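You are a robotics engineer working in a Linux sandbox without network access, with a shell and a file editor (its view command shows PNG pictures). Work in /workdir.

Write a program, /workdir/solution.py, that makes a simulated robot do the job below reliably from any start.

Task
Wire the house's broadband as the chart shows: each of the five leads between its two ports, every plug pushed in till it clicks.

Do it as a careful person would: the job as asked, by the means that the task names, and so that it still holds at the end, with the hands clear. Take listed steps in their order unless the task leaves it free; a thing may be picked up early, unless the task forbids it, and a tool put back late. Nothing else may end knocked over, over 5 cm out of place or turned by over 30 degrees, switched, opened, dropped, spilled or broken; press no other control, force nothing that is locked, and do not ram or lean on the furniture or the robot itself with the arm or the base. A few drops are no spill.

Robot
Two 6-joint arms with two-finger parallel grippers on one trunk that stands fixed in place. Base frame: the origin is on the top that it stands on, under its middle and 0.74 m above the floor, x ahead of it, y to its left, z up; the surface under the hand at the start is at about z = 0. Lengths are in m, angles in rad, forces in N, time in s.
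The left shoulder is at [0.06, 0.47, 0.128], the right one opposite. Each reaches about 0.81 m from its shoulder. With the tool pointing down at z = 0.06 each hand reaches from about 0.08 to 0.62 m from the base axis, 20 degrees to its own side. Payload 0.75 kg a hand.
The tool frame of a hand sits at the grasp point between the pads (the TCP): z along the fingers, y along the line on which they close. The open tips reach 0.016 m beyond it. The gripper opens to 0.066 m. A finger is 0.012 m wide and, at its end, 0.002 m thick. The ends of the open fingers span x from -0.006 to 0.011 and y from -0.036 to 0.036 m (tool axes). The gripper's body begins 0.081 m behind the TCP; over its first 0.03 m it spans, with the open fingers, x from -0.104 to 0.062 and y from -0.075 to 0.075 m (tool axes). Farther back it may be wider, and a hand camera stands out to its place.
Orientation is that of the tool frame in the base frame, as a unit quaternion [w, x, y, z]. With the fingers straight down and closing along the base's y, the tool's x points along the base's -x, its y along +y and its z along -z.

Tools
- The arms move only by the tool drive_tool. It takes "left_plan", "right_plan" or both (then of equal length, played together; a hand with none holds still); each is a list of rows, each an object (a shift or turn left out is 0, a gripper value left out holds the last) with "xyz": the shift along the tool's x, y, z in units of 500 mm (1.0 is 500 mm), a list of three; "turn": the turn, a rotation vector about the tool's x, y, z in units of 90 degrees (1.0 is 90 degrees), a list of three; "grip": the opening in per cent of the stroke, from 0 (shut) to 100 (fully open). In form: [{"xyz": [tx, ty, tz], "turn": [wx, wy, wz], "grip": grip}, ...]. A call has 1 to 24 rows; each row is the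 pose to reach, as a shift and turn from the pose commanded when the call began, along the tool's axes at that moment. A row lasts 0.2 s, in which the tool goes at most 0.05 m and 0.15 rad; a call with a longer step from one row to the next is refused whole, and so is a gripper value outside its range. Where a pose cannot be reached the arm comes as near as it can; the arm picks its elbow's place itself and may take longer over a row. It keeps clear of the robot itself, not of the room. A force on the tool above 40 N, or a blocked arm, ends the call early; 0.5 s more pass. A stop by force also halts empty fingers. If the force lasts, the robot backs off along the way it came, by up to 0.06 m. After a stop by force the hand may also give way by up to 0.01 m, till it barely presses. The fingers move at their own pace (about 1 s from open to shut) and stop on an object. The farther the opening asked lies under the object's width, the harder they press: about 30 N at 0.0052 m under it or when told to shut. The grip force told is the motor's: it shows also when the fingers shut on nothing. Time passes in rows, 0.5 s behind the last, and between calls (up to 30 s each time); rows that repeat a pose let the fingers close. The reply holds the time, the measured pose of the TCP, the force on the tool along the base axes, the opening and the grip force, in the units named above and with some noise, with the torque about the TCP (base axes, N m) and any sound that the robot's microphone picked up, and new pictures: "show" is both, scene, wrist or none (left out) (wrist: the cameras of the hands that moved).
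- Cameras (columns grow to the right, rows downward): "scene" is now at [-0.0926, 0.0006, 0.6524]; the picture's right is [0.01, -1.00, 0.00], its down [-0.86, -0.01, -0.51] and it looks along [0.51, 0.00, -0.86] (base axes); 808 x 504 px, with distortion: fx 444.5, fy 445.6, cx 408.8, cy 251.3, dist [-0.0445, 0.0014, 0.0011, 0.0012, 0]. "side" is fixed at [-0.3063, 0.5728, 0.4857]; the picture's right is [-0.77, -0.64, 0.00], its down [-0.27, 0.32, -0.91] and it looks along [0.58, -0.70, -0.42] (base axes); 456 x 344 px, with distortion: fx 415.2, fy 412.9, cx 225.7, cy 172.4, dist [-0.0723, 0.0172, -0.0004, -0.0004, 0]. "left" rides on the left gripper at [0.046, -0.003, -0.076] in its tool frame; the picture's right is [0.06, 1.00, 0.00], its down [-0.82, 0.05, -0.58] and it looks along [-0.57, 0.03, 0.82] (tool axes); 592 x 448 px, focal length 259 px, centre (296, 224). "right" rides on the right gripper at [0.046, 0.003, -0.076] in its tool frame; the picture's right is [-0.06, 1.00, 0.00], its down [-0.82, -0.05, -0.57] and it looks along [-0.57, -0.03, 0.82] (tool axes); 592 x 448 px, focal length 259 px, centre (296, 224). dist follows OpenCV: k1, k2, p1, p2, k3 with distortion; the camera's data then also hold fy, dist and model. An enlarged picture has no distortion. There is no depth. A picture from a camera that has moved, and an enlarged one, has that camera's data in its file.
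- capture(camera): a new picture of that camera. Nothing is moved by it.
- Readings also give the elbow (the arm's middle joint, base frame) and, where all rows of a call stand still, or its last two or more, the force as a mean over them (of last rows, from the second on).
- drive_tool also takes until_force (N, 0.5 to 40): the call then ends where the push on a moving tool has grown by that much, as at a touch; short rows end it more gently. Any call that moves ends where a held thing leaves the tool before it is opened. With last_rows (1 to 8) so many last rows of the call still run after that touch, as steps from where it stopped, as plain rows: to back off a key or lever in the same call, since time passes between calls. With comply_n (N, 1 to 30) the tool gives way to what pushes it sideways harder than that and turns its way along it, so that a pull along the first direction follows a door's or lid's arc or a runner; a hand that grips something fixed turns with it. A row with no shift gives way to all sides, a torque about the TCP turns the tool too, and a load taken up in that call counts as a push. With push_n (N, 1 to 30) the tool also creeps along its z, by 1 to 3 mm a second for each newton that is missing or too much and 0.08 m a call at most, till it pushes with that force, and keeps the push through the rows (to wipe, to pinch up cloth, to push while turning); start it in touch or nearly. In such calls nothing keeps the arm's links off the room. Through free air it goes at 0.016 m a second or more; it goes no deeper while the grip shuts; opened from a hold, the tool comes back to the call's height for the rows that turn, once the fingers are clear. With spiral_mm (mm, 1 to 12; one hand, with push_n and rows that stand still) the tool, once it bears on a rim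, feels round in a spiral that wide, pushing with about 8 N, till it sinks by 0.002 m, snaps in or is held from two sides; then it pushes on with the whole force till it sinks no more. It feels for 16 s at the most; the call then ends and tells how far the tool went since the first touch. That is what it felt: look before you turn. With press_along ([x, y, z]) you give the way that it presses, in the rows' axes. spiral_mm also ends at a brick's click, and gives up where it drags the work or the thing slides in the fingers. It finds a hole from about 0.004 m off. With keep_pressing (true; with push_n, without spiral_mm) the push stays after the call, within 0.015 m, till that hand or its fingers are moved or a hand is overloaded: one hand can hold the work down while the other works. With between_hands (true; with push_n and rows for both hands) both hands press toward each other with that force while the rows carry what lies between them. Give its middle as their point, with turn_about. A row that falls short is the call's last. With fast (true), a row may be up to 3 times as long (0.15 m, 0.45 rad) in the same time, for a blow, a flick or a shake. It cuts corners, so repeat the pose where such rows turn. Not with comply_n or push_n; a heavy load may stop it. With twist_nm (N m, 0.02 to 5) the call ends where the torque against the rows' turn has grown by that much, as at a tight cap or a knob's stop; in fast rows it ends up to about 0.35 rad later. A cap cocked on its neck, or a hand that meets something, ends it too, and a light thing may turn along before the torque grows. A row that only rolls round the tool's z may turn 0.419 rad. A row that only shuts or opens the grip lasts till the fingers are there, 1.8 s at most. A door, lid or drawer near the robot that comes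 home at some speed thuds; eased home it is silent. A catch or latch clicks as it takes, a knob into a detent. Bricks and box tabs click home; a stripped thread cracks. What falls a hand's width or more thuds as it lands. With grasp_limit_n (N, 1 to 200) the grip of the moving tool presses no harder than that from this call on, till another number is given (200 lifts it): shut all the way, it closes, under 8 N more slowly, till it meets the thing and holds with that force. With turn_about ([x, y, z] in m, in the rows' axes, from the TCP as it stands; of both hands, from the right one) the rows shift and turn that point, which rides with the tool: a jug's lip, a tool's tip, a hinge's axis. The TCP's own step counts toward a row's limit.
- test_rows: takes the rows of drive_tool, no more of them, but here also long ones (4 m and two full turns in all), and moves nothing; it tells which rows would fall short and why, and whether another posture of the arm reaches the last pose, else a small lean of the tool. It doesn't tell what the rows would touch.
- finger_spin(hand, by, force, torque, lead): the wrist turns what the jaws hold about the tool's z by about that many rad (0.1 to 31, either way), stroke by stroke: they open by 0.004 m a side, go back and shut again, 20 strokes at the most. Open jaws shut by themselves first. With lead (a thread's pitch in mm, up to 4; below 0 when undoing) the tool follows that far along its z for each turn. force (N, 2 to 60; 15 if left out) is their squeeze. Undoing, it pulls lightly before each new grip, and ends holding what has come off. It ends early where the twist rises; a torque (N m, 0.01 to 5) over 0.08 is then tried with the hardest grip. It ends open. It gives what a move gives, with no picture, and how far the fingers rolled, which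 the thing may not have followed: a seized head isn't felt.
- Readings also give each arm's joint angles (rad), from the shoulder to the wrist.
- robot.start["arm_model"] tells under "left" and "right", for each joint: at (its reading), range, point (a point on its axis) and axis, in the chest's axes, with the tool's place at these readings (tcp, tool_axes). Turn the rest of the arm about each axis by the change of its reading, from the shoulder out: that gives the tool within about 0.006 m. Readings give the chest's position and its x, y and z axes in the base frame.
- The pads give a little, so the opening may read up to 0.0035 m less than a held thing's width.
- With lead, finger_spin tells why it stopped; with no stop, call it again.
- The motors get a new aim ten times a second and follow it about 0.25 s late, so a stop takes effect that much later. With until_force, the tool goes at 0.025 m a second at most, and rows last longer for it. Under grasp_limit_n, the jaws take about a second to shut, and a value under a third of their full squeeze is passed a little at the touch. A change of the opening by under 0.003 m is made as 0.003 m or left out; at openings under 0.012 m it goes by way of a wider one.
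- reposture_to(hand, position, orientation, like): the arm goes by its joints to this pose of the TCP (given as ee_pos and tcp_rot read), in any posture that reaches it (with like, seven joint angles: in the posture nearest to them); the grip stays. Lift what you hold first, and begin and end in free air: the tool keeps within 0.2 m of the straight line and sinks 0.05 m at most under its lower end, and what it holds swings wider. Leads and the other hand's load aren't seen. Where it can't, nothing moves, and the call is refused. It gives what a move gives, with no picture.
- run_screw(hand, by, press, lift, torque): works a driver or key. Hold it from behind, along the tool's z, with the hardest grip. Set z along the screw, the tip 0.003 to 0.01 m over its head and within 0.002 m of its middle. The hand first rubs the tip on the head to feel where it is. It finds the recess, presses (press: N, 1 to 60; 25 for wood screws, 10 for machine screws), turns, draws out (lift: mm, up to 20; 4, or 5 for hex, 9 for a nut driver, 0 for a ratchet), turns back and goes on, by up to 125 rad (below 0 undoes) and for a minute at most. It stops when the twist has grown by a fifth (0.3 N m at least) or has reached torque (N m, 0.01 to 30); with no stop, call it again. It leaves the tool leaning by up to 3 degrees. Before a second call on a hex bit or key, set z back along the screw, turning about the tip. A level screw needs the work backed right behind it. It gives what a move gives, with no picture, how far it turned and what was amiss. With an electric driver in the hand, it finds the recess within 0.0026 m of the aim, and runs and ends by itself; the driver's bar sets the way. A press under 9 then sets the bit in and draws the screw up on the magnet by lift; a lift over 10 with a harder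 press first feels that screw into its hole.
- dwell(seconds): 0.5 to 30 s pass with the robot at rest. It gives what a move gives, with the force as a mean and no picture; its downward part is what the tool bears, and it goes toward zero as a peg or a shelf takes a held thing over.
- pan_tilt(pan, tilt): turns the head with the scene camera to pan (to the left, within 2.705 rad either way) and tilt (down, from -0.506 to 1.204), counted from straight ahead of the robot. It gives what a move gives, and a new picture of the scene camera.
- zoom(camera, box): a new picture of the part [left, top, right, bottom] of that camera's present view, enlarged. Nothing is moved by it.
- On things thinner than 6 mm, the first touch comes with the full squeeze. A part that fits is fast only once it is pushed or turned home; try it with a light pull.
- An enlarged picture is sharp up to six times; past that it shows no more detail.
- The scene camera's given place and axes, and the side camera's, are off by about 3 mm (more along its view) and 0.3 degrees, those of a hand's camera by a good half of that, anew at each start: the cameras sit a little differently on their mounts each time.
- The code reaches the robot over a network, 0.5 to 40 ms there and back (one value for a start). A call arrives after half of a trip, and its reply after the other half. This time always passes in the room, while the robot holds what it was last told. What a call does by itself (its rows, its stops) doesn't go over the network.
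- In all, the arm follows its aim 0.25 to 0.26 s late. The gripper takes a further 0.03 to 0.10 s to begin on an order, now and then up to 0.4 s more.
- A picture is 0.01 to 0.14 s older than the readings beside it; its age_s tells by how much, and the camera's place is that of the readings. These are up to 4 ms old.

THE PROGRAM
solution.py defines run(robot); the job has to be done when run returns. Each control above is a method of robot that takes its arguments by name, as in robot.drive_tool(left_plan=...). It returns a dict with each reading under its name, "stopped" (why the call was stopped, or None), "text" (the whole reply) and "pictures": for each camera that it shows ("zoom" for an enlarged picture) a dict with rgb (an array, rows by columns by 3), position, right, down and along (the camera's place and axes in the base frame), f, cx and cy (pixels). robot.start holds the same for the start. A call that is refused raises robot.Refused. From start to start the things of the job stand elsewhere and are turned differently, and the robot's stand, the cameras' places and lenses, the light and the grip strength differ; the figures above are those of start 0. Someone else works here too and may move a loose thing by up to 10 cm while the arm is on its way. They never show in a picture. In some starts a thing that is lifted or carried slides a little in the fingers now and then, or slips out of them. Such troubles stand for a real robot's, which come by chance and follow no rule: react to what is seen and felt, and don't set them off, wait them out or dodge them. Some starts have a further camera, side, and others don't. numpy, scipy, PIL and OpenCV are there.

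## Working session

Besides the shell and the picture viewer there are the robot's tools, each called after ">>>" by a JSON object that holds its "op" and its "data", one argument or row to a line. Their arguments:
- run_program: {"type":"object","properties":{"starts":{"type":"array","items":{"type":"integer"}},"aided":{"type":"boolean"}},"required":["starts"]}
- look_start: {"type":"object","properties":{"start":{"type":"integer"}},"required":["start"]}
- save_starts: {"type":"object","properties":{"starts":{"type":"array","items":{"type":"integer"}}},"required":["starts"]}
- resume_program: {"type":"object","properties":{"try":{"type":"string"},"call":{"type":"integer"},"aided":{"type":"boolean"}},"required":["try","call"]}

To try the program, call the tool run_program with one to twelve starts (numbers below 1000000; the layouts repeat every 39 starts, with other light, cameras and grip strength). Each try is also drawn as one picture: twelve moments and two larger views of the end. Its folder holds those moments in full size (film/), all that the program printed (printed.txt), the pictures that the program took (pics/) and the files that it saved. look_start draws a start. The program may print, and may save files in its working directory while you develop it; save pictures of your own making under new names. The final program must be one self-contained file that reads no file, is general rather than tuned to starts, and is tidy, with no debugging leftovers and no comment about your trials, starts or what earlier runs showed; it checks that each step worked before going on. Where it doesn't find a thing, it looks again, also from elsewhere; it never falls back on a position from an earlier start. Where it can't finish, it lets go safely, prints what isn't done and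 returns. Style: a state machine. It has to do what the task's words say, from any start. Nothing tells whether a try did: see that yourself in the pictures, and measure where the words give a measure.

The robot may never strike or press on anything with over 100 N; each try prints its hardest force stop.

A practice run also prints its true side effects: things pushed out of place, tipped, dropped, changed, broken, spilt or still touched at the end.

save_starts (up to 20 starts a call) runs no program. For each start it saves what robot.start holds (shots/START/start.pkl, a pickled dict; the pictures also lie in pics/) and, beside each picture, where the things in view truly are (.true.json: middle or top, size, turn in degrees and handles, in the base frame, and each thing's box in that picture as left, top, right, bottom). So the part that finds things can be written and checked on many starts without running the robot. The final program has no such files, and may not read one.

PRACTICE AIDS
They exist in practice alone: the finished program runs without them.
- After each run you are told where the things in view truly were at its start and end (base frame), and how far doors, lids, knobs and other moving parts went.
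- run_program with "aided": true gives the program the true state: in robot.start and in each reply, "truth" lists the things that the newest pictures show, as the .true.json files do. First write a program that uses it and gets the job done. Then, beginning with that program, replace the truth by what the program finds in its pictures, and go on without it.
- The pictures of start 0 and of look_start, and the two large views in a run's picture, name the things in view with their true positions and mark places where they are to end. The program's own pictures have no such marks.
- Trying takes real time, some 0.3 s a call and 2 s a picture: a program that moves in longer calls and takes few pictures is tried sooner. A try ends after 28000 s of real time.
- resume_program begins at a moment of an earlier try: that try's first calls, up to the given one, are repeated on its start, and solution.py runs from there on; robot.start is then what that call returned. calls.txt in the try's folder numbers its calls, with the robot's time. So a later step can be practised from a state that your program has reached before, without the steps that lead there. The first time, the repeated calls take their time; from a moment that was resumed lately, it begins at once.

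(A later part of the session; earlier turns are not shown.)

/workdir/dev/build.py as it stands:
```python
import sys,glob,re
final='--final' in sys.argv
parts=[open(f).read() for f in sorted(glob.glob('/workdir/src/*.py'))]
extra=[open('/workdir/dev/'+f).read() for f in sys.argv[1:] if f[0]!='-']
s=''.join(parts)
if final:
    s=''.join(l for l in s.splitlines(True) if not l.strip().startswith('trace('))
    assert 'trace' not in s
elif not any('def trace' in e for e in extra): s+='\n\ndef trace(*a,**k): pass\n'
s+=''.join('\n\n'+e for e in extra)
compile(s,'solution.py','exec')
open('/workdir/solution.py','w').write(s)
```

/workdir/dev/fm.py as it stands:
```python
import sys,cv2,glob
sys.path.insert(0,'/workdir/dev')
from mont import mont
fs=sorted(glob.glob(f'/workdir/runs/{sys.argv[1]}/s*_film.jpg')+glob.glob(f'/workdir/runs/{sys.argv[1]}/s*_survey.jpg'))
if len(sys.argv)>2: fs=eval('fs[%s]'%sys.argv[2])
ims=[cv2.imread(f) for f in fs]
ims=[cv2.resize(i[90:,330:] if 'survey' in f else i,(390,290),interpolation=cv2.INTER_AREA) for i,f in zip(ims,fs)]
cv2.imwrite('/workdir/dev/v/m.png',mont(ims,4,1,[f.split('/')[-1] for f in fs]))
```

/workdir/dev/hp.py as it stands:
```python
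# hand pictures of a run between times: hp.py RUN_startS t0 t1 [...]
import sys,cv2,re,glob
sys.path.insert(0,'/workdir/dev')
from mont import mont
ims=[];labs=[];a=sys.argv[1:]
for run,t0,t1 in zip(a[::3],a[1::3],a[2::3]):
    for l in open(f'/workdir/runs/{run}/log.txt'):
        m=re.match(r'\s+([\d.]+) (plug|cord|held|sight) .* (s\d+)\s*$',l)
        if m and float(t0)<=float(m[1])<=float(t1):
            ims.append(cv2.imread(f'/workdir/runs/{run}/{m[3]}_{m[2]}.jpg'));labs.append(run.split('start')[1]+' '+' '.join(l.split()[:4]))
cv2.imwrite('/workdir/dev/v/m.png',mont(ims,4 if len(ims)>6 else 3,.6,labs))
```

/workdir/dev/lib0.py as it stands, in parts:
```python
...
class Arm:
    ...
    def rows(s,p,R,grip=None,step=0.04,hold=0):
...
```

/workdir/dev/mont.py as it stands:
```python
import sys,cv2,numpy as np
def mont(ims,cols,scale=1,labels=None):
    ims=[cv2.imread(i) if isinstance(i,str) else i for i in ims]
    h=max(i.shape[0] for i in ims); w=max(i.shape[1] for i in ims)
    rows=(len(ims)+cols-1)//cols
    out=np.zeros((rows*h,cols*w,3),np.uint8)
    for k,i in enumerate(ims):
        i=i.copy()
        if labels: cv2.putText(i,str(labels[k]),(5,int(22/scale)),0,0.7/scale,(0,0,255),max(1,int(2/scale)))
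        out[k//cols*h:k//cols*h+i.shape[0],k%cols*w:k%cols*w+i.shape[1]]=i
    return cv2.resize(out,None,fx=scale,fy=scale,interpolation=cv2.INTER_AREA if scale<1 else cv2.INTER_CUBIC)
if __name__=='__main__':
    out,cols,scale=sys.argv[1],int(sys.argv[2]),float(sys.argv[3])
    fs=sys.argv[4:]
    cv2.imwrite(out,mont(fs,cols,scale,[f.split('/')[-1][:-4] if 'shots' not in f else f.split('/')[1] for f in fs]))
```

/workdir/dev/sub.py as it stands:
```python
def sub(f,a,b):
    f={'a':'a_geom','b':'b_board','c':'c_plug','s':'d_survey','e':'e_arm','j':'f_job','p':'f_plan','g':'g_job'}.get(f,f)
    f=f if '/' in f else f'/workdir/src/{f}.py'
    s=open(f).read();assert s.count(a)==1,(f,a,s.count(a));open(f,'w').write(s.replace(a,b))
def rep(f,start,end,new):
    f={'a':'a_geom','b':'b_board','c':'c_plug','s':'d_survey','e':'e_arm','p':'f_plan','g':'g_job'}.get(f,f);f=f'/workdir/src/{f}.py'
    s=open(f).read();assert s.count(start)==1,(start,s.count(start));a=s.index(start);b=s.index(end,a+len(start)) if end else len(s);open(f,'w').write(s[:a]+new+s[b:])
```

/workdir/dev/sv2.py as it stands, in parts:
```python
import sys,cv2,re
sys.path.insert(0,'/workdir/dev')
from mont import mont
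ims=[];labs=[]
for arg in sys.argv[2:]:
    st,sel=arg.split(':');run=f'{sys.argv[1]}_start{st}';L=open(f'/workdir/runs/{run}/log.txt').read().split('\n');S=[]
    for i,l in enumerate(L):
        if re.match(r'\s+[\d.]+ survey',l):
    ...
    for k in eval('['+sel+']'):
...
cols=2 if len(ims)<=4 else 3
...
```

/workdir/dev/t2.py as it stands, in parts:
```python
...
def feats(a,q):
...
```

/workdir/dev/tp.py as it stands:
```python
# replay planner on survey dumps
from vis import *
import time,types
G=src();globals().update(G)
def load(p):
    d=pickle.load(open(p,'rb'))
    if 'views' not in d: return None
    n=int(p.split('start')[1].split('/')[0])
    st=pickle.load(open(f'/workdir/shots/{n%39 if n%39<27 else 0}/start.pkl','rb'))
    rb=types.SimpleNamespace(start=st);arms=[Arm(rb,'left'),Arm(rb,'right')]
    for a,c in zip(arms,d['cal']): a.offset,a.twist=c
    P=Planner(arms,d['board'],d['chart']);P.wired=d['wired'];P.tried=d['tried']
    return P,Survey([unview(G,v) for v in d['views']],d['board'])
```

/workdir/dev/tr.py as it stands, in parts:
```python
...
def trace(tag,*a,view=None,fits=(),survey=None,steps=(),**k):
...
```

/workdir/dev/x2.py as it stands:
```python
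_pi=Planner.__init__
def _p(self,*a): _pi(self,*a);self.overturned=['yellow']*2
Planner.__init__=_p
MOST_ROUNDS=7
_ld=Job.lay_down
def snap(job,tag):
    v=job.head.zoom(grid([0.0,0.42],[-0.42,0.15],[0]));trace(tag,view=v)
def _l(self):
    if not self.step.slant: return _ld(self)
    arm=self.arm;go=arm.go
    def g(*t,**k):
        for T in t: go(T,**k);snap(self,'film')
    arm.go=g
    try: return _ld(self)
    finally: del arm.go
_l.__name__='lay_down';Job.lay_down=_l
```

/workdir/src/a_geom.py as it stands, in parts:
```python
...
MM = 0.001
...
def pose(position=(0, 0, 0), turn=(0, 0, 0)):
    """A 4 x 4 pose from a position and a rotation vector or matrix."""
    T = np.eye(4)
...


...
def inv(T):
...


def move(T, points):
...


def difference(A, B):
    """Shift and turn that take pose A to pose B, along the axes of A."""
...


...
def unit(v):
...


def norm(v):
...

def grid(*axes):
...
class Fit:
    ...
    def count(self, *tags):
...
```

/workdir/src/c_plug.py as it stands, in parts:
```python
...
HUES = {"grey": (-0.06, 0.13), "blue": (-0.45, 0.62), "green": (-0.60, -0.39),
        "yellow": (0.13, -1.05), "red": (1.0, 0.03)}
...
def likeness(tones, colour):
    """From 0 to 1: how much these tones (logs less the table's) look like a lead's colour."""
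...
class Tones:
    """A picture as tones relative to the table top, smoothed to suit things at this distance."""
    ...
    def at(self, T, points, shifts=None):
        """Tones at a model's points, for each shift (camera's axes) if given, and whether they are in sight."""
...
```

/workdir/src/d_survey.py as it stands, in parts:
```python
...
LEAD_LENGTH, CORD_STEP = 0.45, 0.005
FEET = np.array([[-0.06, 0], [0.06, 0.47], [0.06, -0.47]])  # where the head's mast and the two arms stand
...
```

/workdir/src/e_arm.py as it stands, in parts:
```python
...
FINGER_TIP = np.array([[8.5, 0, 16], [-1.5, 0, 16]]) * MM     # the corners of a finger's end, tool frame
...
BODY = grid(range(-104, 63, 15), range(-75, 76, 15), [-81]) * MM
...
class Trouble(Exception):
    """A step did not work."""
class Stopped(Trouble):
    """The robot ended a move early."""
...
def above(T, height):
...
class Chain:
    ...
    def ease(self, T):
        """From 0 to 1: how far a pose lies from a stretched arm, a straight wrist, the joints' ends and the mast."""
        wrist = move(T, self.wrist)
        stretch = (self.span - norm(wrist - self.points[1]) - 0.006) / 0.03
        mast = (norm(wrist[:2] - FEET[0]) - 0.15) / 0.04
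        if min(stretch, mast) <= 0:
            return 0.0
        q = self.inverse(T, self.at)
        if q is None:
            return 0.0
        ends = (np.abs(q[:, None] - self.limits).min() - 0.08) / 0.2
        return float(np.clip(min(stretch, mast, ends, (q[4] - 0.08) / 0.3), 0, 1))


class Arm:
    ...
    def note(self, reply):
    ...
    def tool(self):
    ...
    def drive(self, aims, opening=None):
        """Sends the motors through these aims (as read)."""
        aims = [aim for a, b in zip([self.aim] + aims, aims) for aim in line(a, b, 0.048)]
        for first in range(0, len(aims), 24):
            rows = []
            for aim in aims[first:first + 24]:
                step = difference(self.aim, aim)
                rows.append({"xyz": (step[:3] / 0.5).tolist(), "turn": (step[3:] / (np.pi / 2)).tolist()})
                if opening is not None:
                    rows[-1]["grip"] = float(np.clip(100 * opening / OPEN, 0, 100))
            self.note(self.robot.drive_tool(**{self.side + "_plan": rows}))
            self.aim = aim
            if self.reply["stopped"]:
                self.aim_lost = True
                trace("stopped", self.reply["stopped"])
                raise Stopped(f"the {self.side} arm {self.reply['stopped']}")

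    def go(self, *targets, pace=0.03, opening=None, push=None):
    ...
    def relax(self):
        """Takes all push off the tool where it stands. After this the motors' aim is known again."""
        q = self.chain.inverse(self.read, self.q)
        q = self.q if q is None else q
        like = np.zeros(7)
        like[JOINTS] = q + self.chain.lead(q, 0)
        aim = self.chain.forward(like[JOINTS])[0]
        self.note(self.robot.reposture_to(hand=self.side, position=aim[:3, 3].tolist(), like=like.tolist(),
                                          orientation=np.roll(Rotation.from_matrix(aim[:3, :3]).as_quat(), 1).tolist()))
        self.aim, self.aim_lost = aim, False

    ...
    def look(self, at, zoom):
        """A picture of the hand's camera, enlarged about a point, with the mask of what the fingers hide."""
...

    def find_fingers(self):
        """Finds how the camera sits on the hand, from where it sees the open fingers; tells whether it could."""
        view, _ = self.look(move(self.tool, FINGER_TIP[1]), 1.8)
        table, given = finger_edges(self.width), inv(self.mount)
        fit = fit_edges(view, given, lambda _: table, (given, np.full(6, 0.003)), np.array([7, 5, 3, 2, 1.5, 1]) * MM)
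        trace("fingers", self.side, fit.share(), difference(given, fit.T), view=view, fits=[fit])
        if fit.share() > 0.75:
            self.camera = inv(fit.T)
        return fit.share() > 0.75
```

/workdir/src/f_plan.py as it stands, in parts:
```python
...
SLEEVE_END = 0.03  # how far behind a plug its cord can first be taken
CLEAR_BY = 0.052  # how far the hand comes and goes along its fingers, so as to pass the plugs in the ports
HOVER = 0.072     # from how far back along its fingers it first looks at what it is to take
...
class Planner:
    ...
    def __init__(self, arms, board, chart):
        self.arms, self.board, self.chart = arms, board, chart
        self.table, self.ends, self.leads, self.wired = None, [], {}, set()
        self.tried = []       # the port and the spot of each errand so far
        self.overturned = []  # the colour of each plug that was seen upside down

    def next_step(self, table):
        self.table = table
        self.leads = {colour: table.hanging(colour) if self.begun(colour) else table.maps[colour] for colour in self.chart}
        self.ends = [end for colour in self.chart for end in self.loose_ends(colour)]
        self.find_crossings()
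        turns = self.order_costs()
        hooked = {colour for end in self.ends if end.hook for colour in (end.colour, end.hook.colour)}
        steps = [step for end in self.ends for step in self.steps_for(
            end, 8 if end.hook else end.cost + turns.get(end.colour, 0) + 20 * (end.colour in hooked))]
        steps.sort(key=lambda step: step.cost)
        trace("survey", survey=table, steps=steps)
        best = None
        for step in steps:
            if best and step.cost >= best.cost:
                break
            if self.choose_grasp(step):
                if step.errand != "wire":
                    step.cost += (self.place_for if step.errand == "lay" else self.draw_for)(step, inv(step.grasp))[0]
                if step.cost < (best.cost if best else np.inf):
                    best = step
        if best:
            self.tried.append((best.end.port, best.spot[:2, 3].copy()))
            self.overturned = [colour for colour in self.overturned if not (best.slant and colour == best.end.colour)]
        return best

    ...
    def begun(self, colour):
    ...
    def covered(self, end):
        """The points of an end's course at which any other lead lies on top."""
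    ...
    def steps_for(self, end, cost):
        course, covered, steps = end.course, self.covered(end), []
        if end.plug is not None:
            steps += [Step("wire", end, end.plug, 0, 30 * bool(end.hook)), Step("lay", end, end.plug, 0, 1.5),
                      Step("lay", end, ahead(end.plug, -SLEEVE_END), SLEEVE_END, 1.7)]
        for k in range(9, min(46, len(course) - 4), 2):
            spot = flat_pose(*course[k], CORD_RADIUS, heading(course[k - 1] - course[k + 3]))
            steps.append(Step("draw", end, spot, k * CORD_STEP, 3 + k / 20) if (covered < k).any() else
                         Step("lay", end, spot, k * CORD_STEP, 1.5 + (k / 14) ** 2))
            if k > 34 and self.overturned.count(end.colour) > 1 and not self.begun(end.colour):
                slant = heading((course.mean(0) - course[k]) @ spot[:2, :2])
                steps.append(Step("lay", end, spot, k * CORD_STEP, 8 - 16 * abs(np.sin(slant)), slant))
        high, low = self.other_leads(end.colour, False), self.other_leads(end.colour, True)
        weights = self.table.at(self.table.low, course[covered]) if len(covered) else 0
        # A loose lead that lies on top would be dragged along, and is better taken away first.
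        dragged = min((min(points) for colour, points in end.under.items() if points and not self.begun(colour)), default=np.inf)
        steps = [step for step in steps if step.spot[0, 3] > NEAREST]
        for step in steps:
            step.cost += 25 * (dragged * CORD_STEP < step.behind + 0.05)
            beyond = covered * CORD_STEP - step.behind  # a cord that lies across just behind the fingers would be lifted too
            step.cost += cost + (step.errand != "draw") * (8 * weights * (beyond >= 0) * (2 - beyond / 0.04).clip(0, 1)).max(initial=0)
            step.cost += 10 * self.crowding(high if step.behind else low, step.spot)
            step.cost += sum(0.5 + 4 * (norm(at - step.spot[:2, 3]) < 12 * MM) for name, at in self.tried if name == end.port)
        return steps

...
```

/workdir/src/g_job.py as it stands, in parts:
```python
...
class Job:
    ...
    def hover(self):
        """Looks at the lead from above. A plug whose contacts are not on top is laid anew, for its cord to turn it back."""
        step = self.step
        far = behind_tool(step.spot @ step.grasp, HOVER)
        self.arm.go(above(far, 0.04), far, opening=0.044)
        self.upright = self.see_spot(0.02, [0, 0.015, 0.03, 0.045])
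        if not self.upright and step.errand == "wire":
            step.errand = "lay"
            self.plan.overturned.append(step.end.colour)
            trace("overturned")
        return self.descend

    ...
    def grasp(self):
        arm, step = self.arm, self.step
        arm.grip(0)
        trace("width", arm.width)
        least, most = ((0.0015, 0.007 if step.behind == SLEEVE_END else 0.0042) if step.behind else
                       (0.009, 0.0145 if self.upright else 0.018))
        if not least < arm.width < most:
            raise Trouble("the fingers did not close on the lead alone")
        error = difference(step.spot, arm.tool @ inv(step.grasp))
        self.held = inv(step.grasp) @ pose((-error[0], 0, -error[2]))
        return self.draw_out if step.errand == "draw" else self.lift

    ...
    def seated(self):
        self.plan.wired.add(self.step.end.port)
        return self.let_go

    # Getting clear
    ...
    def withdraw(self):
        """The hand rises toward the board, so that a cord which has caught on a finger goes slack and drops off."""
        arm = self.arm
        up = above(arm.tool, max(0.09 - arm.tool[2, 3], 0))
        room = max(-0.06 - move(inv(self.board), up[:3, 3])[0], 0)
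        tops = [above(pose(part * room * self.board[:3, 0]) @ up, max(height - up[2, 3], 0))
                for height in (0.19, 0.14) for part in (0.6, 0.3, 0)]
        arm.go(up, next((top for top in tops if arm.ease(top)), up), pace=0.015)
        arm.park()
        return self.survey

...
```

```bash
cd /workdir/dev && cat > t3.py <<'E'
exec(open('t2.py').read().split('ok=[]')[0])
for f in sorted(glob.glob('/workdir/runs/0[4-9]*/log.txt')):
    if 'start61' in f or 'start22' in f: continue
    cur=None;rows={}
    for l in open(f):
        if re.match(r'[\d.]+ step',l): cur=l.strip()
        if re.match(r'[\d.]+ state',l): state=l.split()[2]
        m=re.search(r' go (\w) .* q \[(.*)\]',l)
        if m and cur:
            q=np.array(m[2].split(),float)
            if q[2]>2.2:
                F=feats(A[m[1]],q)
                if F[2]<.114 or F[0]<.144: rows.setdefault(cur,{})[state]='%s w%.0f b%.0f t%.0f'%(state,F[0]*1e3,F[2]*1e3,F[3]*1e3)
    for k,v in rows.items(): print(f.split('/')[3],k,*v.values(),sep=' | ')
E
python3 t3.py | cut -c1-250
```

```text
046_start13 | 539.0 step grey LINE left False 0 | hover w187 b108 t196 | descend w184 b107 t209 | lift w185 b106 t198
046_start15 | 788.1 step blue LAN 3 right True 0.095 | withdraw w160 b97 t161
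```

```bash
cd /workdir/dev && python3 - <<'E'
from sub import *
sub('e','''        """From 0 to 1: how far a pose lies from a stretched arm, a straight wrist, the joints' ends and the mast."""
        wrist = move(T, self.wrist)
        stretch = (self.span - norm(wrist - self.points[1]) - 0.006) / 0.03
        mast = (norm(wrist[:2] - FEET[0]) - 0.15) / 0.04
        if min(stretch, mast) <= 0:
''','''        """From 0 to 1: how far a pose lies from a stretched arm, a straight wrist, the joints' ends and the robot's body."""
        wrist, shoulder = move(T, self.wrist), self.points[1]
        stretch = (self.span - norm(wrist - shoulder) - 0.006) / 0.03
        room = min(norm(wrist[:2] - FEET[0]) - 0.15, norm((wrist - shoulder)[:2]) - 0.135,
                   norm((move(T, BODY) - shoulder)[:, :2]).min() - 0.1) / 0.04
        if min(stretch, room) <= 0:
''')
sub('e','min(stretch, mast, ends,','min(stretch, room, ends,')
sub('e','''            if self.reply["stopped"]:
                self.aim_lost = True
                trace("stopped", self.reply["stopped"])
                raise Stopped(f"the {self.side} arm {self.reply['stopped']}")
''','''            if self.reply["stopped"] or "out of reach" in self.reply["text"]:
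                self.aim_lost = True
                trace("stopped", self.reply["stopped"])
                raise Stopped(f"the {self.side} arm {self.reply['stopped'] or 'fell short of its aim'}")
''')
sub('e','''        self.note(self.robot.reposture_to(hand=self.side, position=aim[:3, 3].tolist(), like=like.tolist(),
                                          orientation=np.roll(Rotation.from_matrix(aim[:3, :3]).as_quat(), 1).tolist()))
''','''        with suppress(self.robot.Refused):  # close to the robot's body, where the arm halts without any push
            self.note(self.robot.reposture_to(hand=self.side, position=aim[:3, 3].tolist(), like=like.tolist(),
                                              orientation=np.roll(Rotation.from_matrix(aim[:3, :3]).as_quat(), 1).tolist()))
''')
sub('g','''        up = above(arm.tool, max(0.09 - arm.tool[2, 3], 0))
''','''        outward = (arm.tool[:3, 3] - arm.chain.points[1]) * [1, 1, 0]
        up = pose(unit(outward) * max(0.23 - norm(outward), 0)) @ above(arm.tool, max(0.09 - arm.tool[2, 3], 0))
''')
E
cd .. && python3 dev/build.py tr.py rs2.py brd.py x2.py; awk '$1>=180 && $1<=350' runs/056_start40/log.txt | grep -E "step|trouble|stopped|width" | cut -c1-200; python3 dev/sv2.py 056 40:3,4,5,6,7,8,9,10,11
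```

```text
180.7 step red LAN 2 left wire 0 
193.4 trouble descend the hand cannot get at the red lead 
205.3 step red LAN 2 left draw 0.085 
   224.1 width 0.0029 
234.3 step red LAN 2 left draw 0.065 
244.3 trouble hover the red lead is not where it was seen 
254.9 step red LAN 2 right draw 0.195 
   274.1 width 0.0032 
   278.6 stopped stopped in row 18 (right hand): the force on the tool passed its limit at 49 N (the readings are from after the stop); the commanded pose is now the measured one 
278.6 trouble draw_out the right arm stopped in row 18 (right hand): the force on the tool passed its limit at 49 N (the readings are from after the stop) 
298.8 step red LAN 2 left lay 0.055 
307.9 trouble hover the red lead is not where it was seen 
317.7 step red LAN 2 right draw 0.195 
   336.2 width 0.0032 
349.1 step red LAN 2 right lay 0 
```

View /workdir/dev/v/m.png

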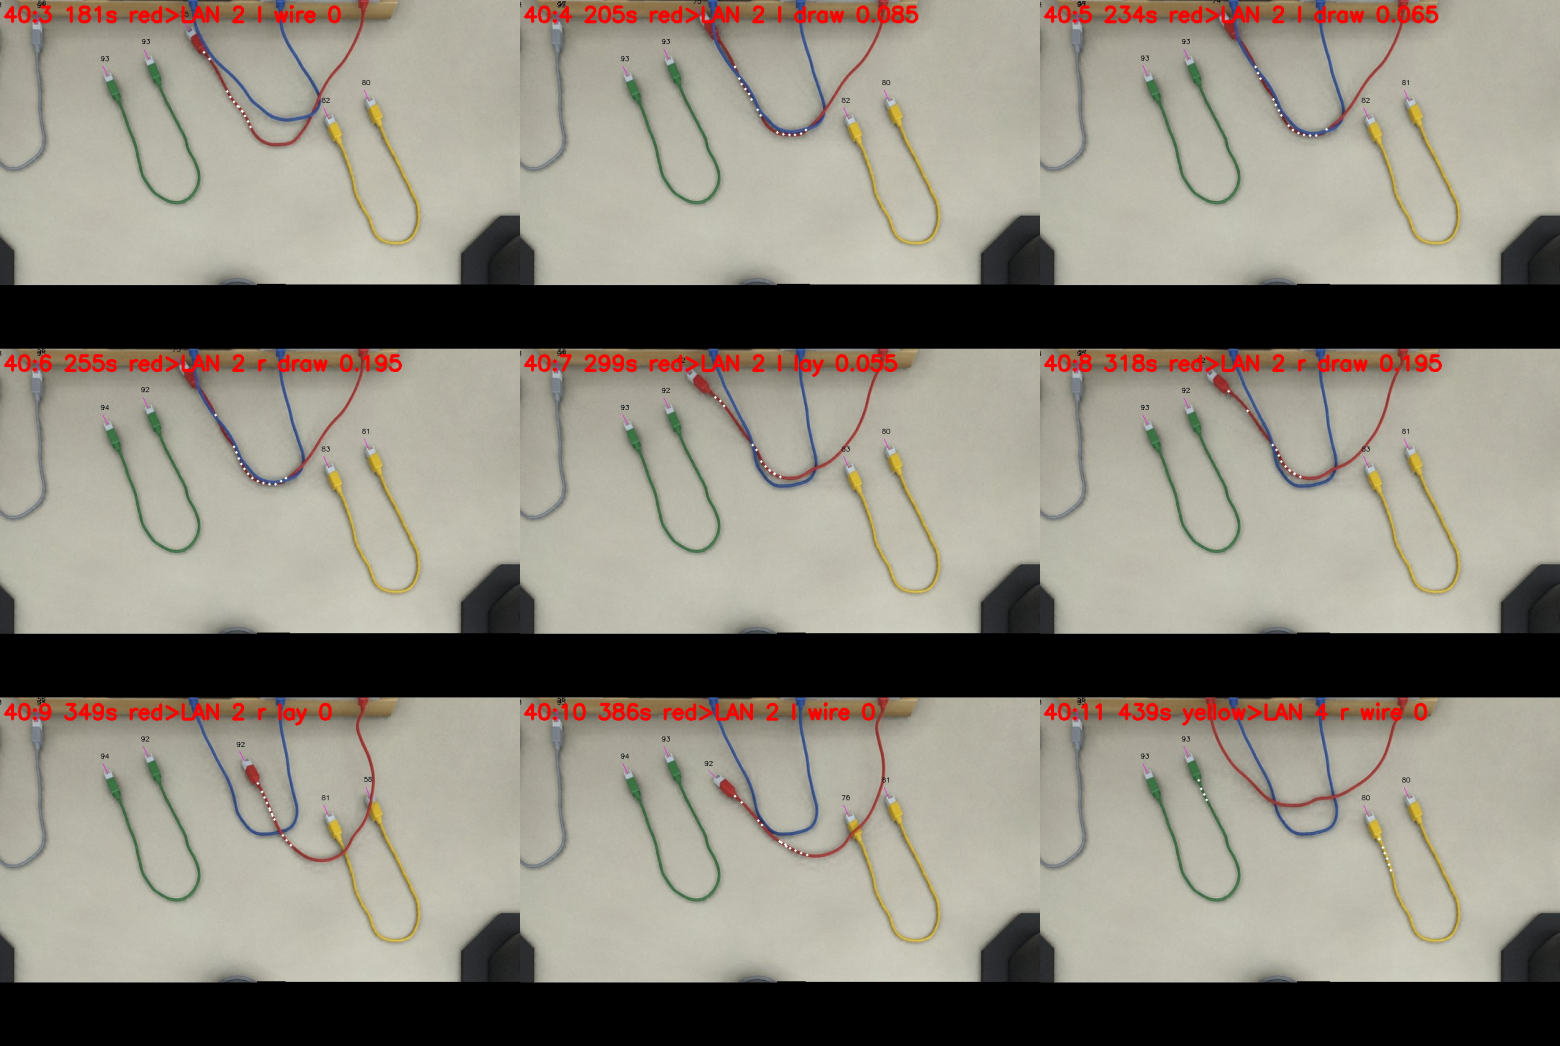

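>>> {"op": "resume_program", "data": {
  "try": "056_start61",
  "call": 848
}}

```text
start 61: the program ran to its end; ended at 1934 s after 171 calls; force stops 0; side effects: none; picture: runs/063_start61/film.png
truly, at the start (base frame, m): grey lead middle [0.19, 0.191, 0.003]; grey plug middle [0.312, 0.233, 0.006], turned -87.0 degrees; grey plug middle [0.315, 0.161, 0.006], turned -87.0 degrees; blue lead middle [0.177, -0.288, 0.006]; blue plug middle [0.289, -0.225, 0.006], turned -82.0 degrees; blue plug middle [0.302, -0.296, 0.006], turned -81.0 degrees; green lead middle [0.188, 0.001, 0.003]; green plug middle [0.306, 0.055, 0.006], turned -82.0 degrees; green plug middle [0.316, -0.017, 0.006], turned -82.0 degrees; yellow lead middle [0.099, -0.222, 0.004]; yellow plug middle [0.225, -0.245, 0.007], turned -118.0 degrees; yellow plug middle [0.195, -0.311, 0.006], turned -117.0 degrees; red lead middle [0.159, -0.157, 0.004]; red plug middle [0.272, -0.094, 0.006], turned -77.0 degrees; red plug middle [0.289, -0.163, 0.006], turned -76.0 degrees; wiring chart middle [0.591, -0.126, 0.173], turned -92.0 degrees
truly, at the end (base frame, m): grey lead middle [0.254, 0.082, 0.028]; grey plug middle [0.374, 0.135, 0.054], turned -90.0 degrees; grey plug middle [0.374, 0.034, 0.054], turned -90.0 degrees; blue lead middle [0.257, -0.16, 0.027]; blue plug middle [0.374, -0.08, 0.054], turned -89.0 degrees; blue plug middle [0.373, -0.212, 0.054], turned -91.0 degrees; green lead middle [0.264, -0.132, 0.033]; green plug middle [0.374, -0.012, 0.054], turned -89.0 degrees; green plug middle [0.374, -0.254, 0.054], turned -91.0 degrees; yellow lead middle [0.241, -0.158, 0.042]; yellow plug middle [0.374, -0.114, 0.054], turned -89.0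 degrees; yellow plug middle [0.195, -0.098, 0.009], turned -65.0 degrees; red lead middle [0.275, -0.189, 0.029]; red plug middle [0.374, -0.046, 0.054], turned -89.0 degrees; red plug middle [0.373, -0.337, 0.054], turned -92.0 degrees
hover: the yellow lead is not where it was seen
survey: too many tries
Not done: the yellow lead is not in ROOM 3.
```

```bash
cd /workdir && python3 dev/fm.py 063_start61 4:; grep -E "step|trouble|overturned| lay " runs/063_start61/log.txt | cut -c1-200
```

```text
1614.2 step yellow ROOM 3 right layflip 0.175 
   1638.8 lay [ 0.03 -0.25  0.02] 0.209 
1664.2 step yellow LAN 4 right wire 0 
1716.5 step yellow ROOM 3 right wire 0 
   1725.2 overturned 
   1749.2 lay [ 0.14 -0.16  0.02] 0.082 
1769.8 step yellow ROOM 3 right wire 0 
   1777.6 overturned 
   1799.8 lay [ 0.14 -0.16  0.02] 0.082 
1817.0 step yellow ROOM 3 right wire 0 
   1825.3 overturned 
   1845.2 lay [ 0.14 -0.16  0.02] 0.082 
1865.9 step yellow ROOM 3 right wire 0 
   1875.1 overturned 
   1893.3 lay [ 0.14 -0.16  0.02] 0.082 
1914.9 step yellow ROOM 3 right lay 0.045 
1924.2 trouble hover the yellow lead is not where it was seen 
1934.1 trouble survey too many tries 
```

View /workdir/dev/v/m.png

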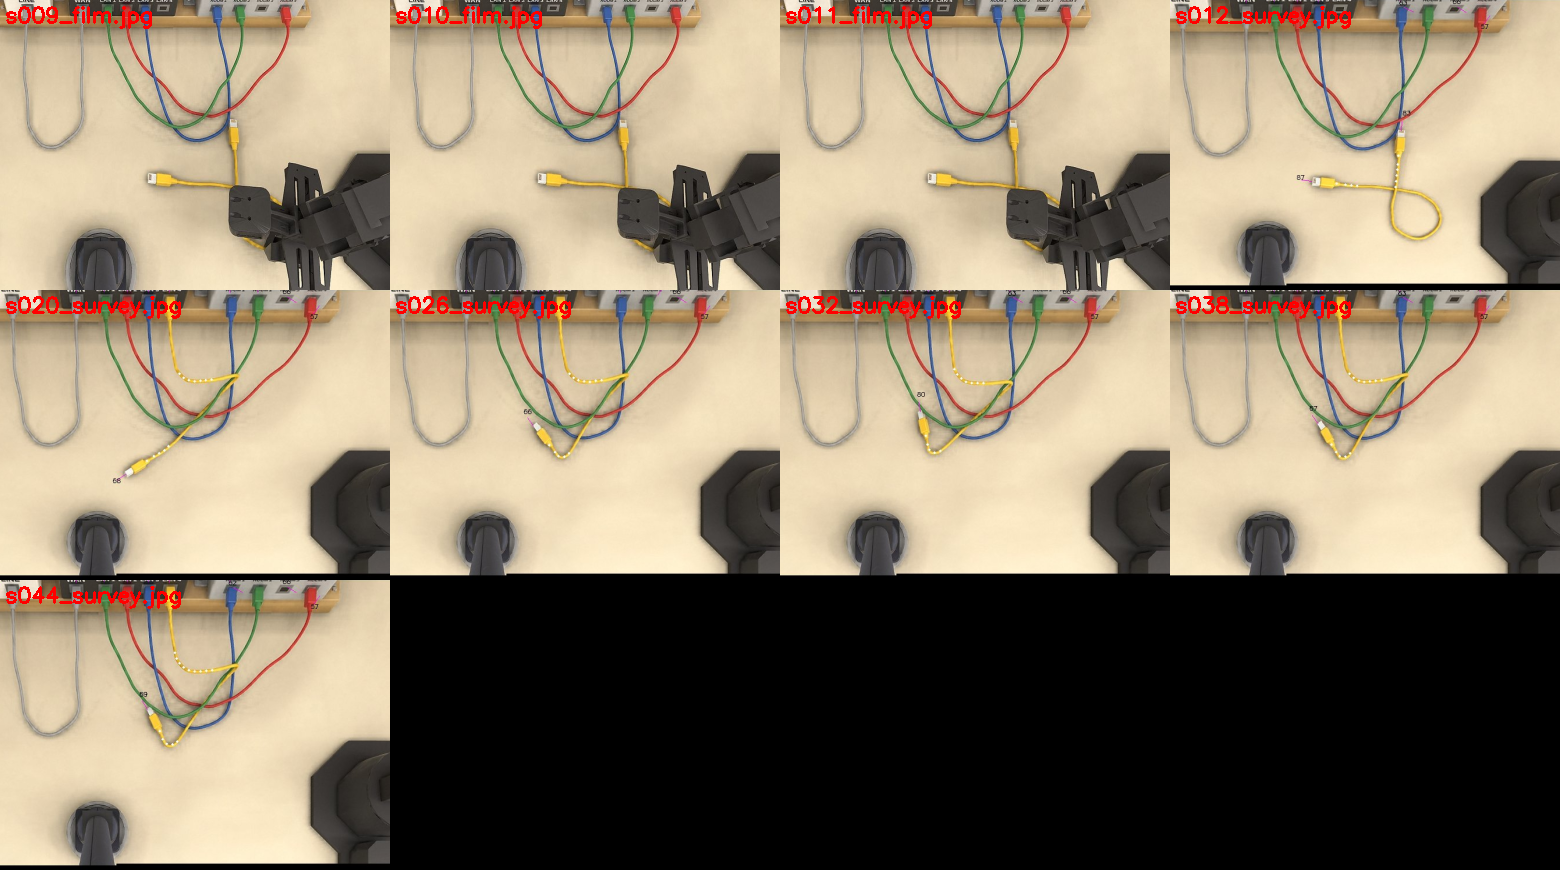

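```bash
cd /workdir && sed -n 75,217p src/c_plug.py
```

```text
    hidden = np.where(on_boot, behind(eye, points, NOSE.clip([0, -1, -1], 1)) | behind(eye, points, TAIL),
                      behind(eye, points, BOOT + [[-0.4 * MM], [0.4 * MM]]))
    return table[~hidden]


class Tones:
    """A picture as tones relative to the table top, smoothed to suit things at this distance."""

    def __init__(self, view, white, distance, hidden=None):
        self.view, self.hidden = view, hidden
        self.image = logs(blur(view.rgb, max(0.6, 0.35 * MM * view.f / distance))) - logs(white)

    def at(self, T, points, shifts=None):
        """Tones at a model's points, for each shift (camera's axes) if given, and whether they are in sight."""
        points = move(T, points).astype(np.float32)
        if shifts is not None:
            points = points + shifts.astype(np.float32)[:, None]
        pixels = self.view.pixels(points).astype(np.float32)
        usable = self.view.inside(pixels)
        if self.hidden is not None:
            usable &= sample(self.hidden, pixels) < 0.5
        return sample(self.image, pixels), usable


def plug_scores(tones, T, shifts, colour, gap=1.3 * MM):
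    """How well a plug of this colour shows at pose T, moved by each of the shifts: up to 1."""
    table = plug_edges(T)[::2]
    tag = table[:, 11]
    inner, usable = tones.at(T, table[:, :3] - gap * table[:, 6:9], shifts)
    outer, _ = tones.at(T, table[:, :3] + gap * table[:, 6:9], shifts)
    on_nose = np.isin(tag, (NOSE_SIDE, NOSE_TIP))
    fits = np.where(on_nose, np.maximum(likeness(inner, "grey"), 0.5 * (tag == NOSE_TIP)), likeness(inner, colour))
    step = inner - outer
    contrast = (norm(hue_of(step)) / np.where(on_nose, 0.12, 0.6 * norm(np.array(HUES[colour]))))
    contrast = np.maximum(contrast, np.abs(step[..., 1]) / (0.3 if colour == "grey" else 0.8)).clip(0, 1)
    score = (fits * (0.25 + 0.75 * contrast) * usable).mean(1)
    nose, _ = tones.at(T, grid([3.5 * MM, 6.5 * MM], [-2.5 * MM, 2.5 * MM], [3 * MM]), shifts)
    boot, _ = tones.at(T, grid(np.array([-20, -12, -4]) * MM, [-3.5 * MM, 3.5 * MM], [5 * MM]), shifts)
    paler = ((nose[..., 2].mean(1) - np.median(boot[..., 2], 1)) / (0.1 if colour == "blue" else 0.25)).clip(0, 1)
    return 0.6 * score + 0.2 * likeness(boot, colour).mean(1) + 0.2 * likeness(nose, "grey").mean(1) * paler


def find_contacts(view, T, reach, scales):
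    """Moves a plug's pose onto the stripes of its contacts: by up to reach along and across the plug,
    and nearer or farther by these scales. Gives that pose and the match, up to 1."""
    step, tones, best = 0.1 * MM, logs(view.rgb[..., 2]), (T, -1.0)
    xs, ys = np.arange(-36, 28) * step, np.arange(-54, 55) * step
    stripes = np.abs(ys[:, None] - CONTACT_YS).min(1) < 0.335 * MM
    pattern = -blur(np.outer(np.abs(xs) < 2.2 * MM, stripes), 1.5)
    along, across = (int(distance / step) for distance in reach)
    xs, ys = np.arange(-36 - along, 28 + along) * step, np.arange(-54 - across, 55 + across) * step
    for scale in scales:
        P = pose(move(T, CONTACTS) * (scale - 1)) @ T
        plane = sample(tones, view.pixels(move(P, CONTACTS + grid(xs, ys, [0])))).reshape(len(xs), len(ys))
        match = cv2.matchTemplate(plane - blur(plane, 8), pattern - blur(pattern, 8), cv2.TM_CCOEFF_NORMED)
        i, j = np.unravel_index(match.argmax(), match.shape)
        if match[i, j] > best[1]:
            best = P @ pose(((i - along) * step, (j - across) * step, 0)), float(match[i, j])
    return best


def best_pose(tones, poses, shifts, colour):
    """The best score and pose among the poses moved by the shifts."""
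    scores = np.array([plug_scores(tones, T, shifts, colour) for T in poses])
    i, j = np.unravel_index(scores.argmax(), scores.shape)
    return float(scores[i, j]), pose(shifts[j]) @ poses[i]


def fit_plug(tones, T, spread, reach, scales, pitches, yaws):
    """Refines a plug's pose in a close picture; spread tells how far each coordinate may be off.
    It starts from where the contacts show, at each of these pitches and yaws (degrees) till the edges fit well.
    Gives the fit, and whether the contacts show."""
    view, prior = tones.view, (T, np.array(spread, float))
    anchored, match = find_contacts(view, T, reach, scales)
    if match < 0.55:
        return fit_edges(view, T, plug_edges, prior, np.array([1.8, 1.3, 0.9, 0.6]) * MM, tones.hidden), False
    best = None
    for pitch, yaw in sorted(grid(pitches, yaws).tolist(), key=lambda angles: norm(np.array(angles))):
        start = anchored @ pose(CONTACTS, (0, pitch * DEG, yaw * DEG)) @ pose(-CONTACTS)
        fit = fit_edges(view, start, lambda P: plug_edges(P, True), prior, np.array([1.2, 0.8, 0.6, 0.4, 0.3]) * MM, tones.hidden)
        merit = fit.share() + 0.3 * fit.share(BOOT_SIDE, BOOT_FRONT) - 0.2 * difference(T, fit.T)[4] ** 2
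        if best is None or merit > best[0]:
            best = merit, fit
        if merit > 1.2:
            break
    return best[1], True


def find_lying(tones, T, colour, reach):
    """Finds a plug on the table, within reach of the pose T; its cord may hold it tipped.
    Gives its score, its fit and whether the contacts show."""
    across, found = np.arange(-reach, reach + MM, 1.3 * MM), []
    shifts = grid(across, across, np.array([-0.3, 0, 0.3]) * reach) @ T[:3, :3].T
    spread = [5 * MM] * 3 + [7 * DEG, 7 * DEG, 6 * DEG]
    for roll, pitch in sorted(grid([0, 24, -24], [0, 16, 32, -16]) * DEG, key=norm):
        tipped = pose(turn=(0, pitch, 0)) @ pose(turn=(roll, 0, 0))
        score, P = best_pose(tones, [T @ pose(turn=(0, 0, yaw)) @ tipped for yaw in np.arange(-15, 16, 5) * DEG], shifts, colour)
        fit, contacts = fit_plug(tones, P, spread, (4 * MM, 3 * MM), np.linspace(0.92, 1.08, 5), [-8, 0, 8], [-4, 0, 4])
        found.append((score + fit.share() + 0.2 * contacts - 0.1 * np.hypot(roll, pitch), score, fit, contacts))
        if contacts and fit.share() + score > 1.8:
            break
    return max(found, key=lambda entry: entry[0])[1:]


def find_held(tones, T, colour):
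    """Finds a plug between the fingers, where it may have slid and tipped from the pose T."""
    spread = [6 * MM, 2 * MM, 5 * MM, 1 * DEG, 10 * DEG, 1 * DEG]
    return fit_plug(tones, T, spread, (16 * MM, 2.5 * MM), np.linspace(0.88, 1.12, 7), range(-24, 25, 6), [0])


def find_cord(tones, T, colour, reach):
    """Finds a cord that runs along the x of the pose T, within reach to the side; its width tells its distance.
    Gives its score and pose."""
    offsets, found = np.arange(-reach, reach, 0.5 * MM), []
    for yaw in np.arange(-30, 31, 5) * DEG:
        P, shifts = T @ pose(GRASPED, (0, 0, yaw)) @ pose(-GRASPED), offsets[:, None] * T[:3, 1]
        strips = (tones.at(P, grid(np.arange(-22, 4, 2), ys, [0]) * MM, shifts) for ys in ([-1.5, 0, 1.5], [-5, 5]))
        on, beside = ((likeness(strip, colour) * usable).mean(1) for strip, usable in strips)
        scores = ndimage.gaussian_filter1d(on - 0.4 * beside, 2) - 0.1 * (offsets / reach) ** 2 - 0.2 * yaw ** 2
        found.append((scores.max(), pose(shifts[scores.argmax()]) @ P))
    score, T = max(found, key=lambda entry: entry[0])
    for search in (2.2 * MM, 1.5 * MM):
        edges, across = Edges(), unit(np.cross([1, 0, 0], inv(T)[:3, 3]))
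        for s in (-across, across):
            edges.line(2 * GRASPED + CORD_RADIUS * s, CORD_RADIUS * s, s, 20)
        table = edges.table()
        normal, sides, _, seen = find_edges(tones.view, T, table, search, tones.hidden)
        both = seen[:20] & seen[20:]
        if both.sum() < 8:
            return 0, T
        expected, shown = (np.median(((pixels[20:] - pixels[:20]) * normal[20:]).sum(1)[both])
                           for pixels in (tones.view.pixels(move(T, table[:, :3])), sides))
        T = pose(move(T, GRASPED) * (np.clip(expected / shown, 0.8, 1.2) - 1)) @ T
    return score, T


def plug_mask(view, T):
    """What a plug at this pose hides in a picture."""
    mask = np.zeros((view.height, view.width), np.uint8)
    for box in (NOSE, BOOT):
        corners = view.pixels(move(T, grid(*(box + [[-0.3 * MM], [0.3 * MM]]).T)))
        cv2.fillConvexPoly(mask, cv2.convexHull(corners.round().astype(np.int32)), 1)
    return mask.astype(np.float32)
```

```bash
cd /workdir/dev && python3 - <<'E'
from sub import *
sub('p','''            self.overturned = [colour for colour in self.overturned if not (best.slant and colour == best.end.colour)]
''','''            self.overturned[best.end.colour] *= best.behind < HANGING
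''')
sub('p','''        self.tried = []       # the port and the spot of each errand so far
        self.overturned = []  # the colour of each plug that was seen upside down
''','''        self.tried = []                           # the port and the spot of each errand so far
        self.overturned = dict.fromkeys(chart, 0)  # how often a lead's plugs were found the wrong way up
''')
sub('g','self.plan.overturned.append(step.end.colour)','self.plan.overturned[step.end.colour] += 1')
sub('g','''        self.plan.wired.add(self.step.end.port)
''','''        self.plan.wired.add(self.step.end.port)
        self.plan.overturned[self.step.end.colour] = 0
''')
sub('p','''            if k > 34 and self.overturned.count(end.colour) > 1 and not self.begun(end.colour):''','''            if overturned and k > 34 and not self.begun(end.colour):''')
sub('p','''        course, covered, steps = end.course, self.covered(end), []
''','''        course, covered, overturned, steps = end.course, self.covered(end), self.overturned[end.colour] > 1, []
''')
sub('p','''            step.cost += 25 * (dragged * CORD_STEP < step.behind + 0.05)
''','''            step.cost += 25 * (dragged * CORD_STEP < step.behind + 0.05) + 12 * (overturned and step.behind < HANGING)
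''')
sub('p','''CLEAR_BY = 0.052  #''','''HANGING = 0.11    # taken so far behind its plug, a leg hangs free and untwists
CLEAR_BY = 0.052  #''')
sub('g','''        error = difference(step.spot, arm.tool @ inv(step.grasp))
''','''        if step.behind and arm.colour_held(step.end.colour) != step.end.colour:
            raise Trouble("the fingers have closed on another lead")
        error = difference(step.spot, arm.tool @ inv(step.grasp))
''')
sub('e','''    def find_fingers(self):''','''    def colour_held(self, expected):
        """The colour of the cord between the shut fingers. A grey one cannot be told from them."""
        view, _ = self.look(move(self.tool, FINGER_TIP[0]), 3.5)
        tones, _ = Tones(view, self.white, 0.1).at(inv(self.camera), grid(range(0, 11), [-0.7, 0, 0.7], range(6, 16)) * MM)
        shares = {colour: likeness(tones, colour).mean() * (colour != "grey") + 0.2 * (colour == expected) for colour in HUES}
        trace("pinch", expected, {k: round(float(v), 2) for k, v in shares.items()}, view=view)
        return max(shares, key=shares.get)

    def find_fingers(self):''')
sub('/workdir/dev/hp.py','held|sight','held|sight|pinch')
E
cd .. && python3 dev/build.py tr.py
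```

```text
(no output)
```

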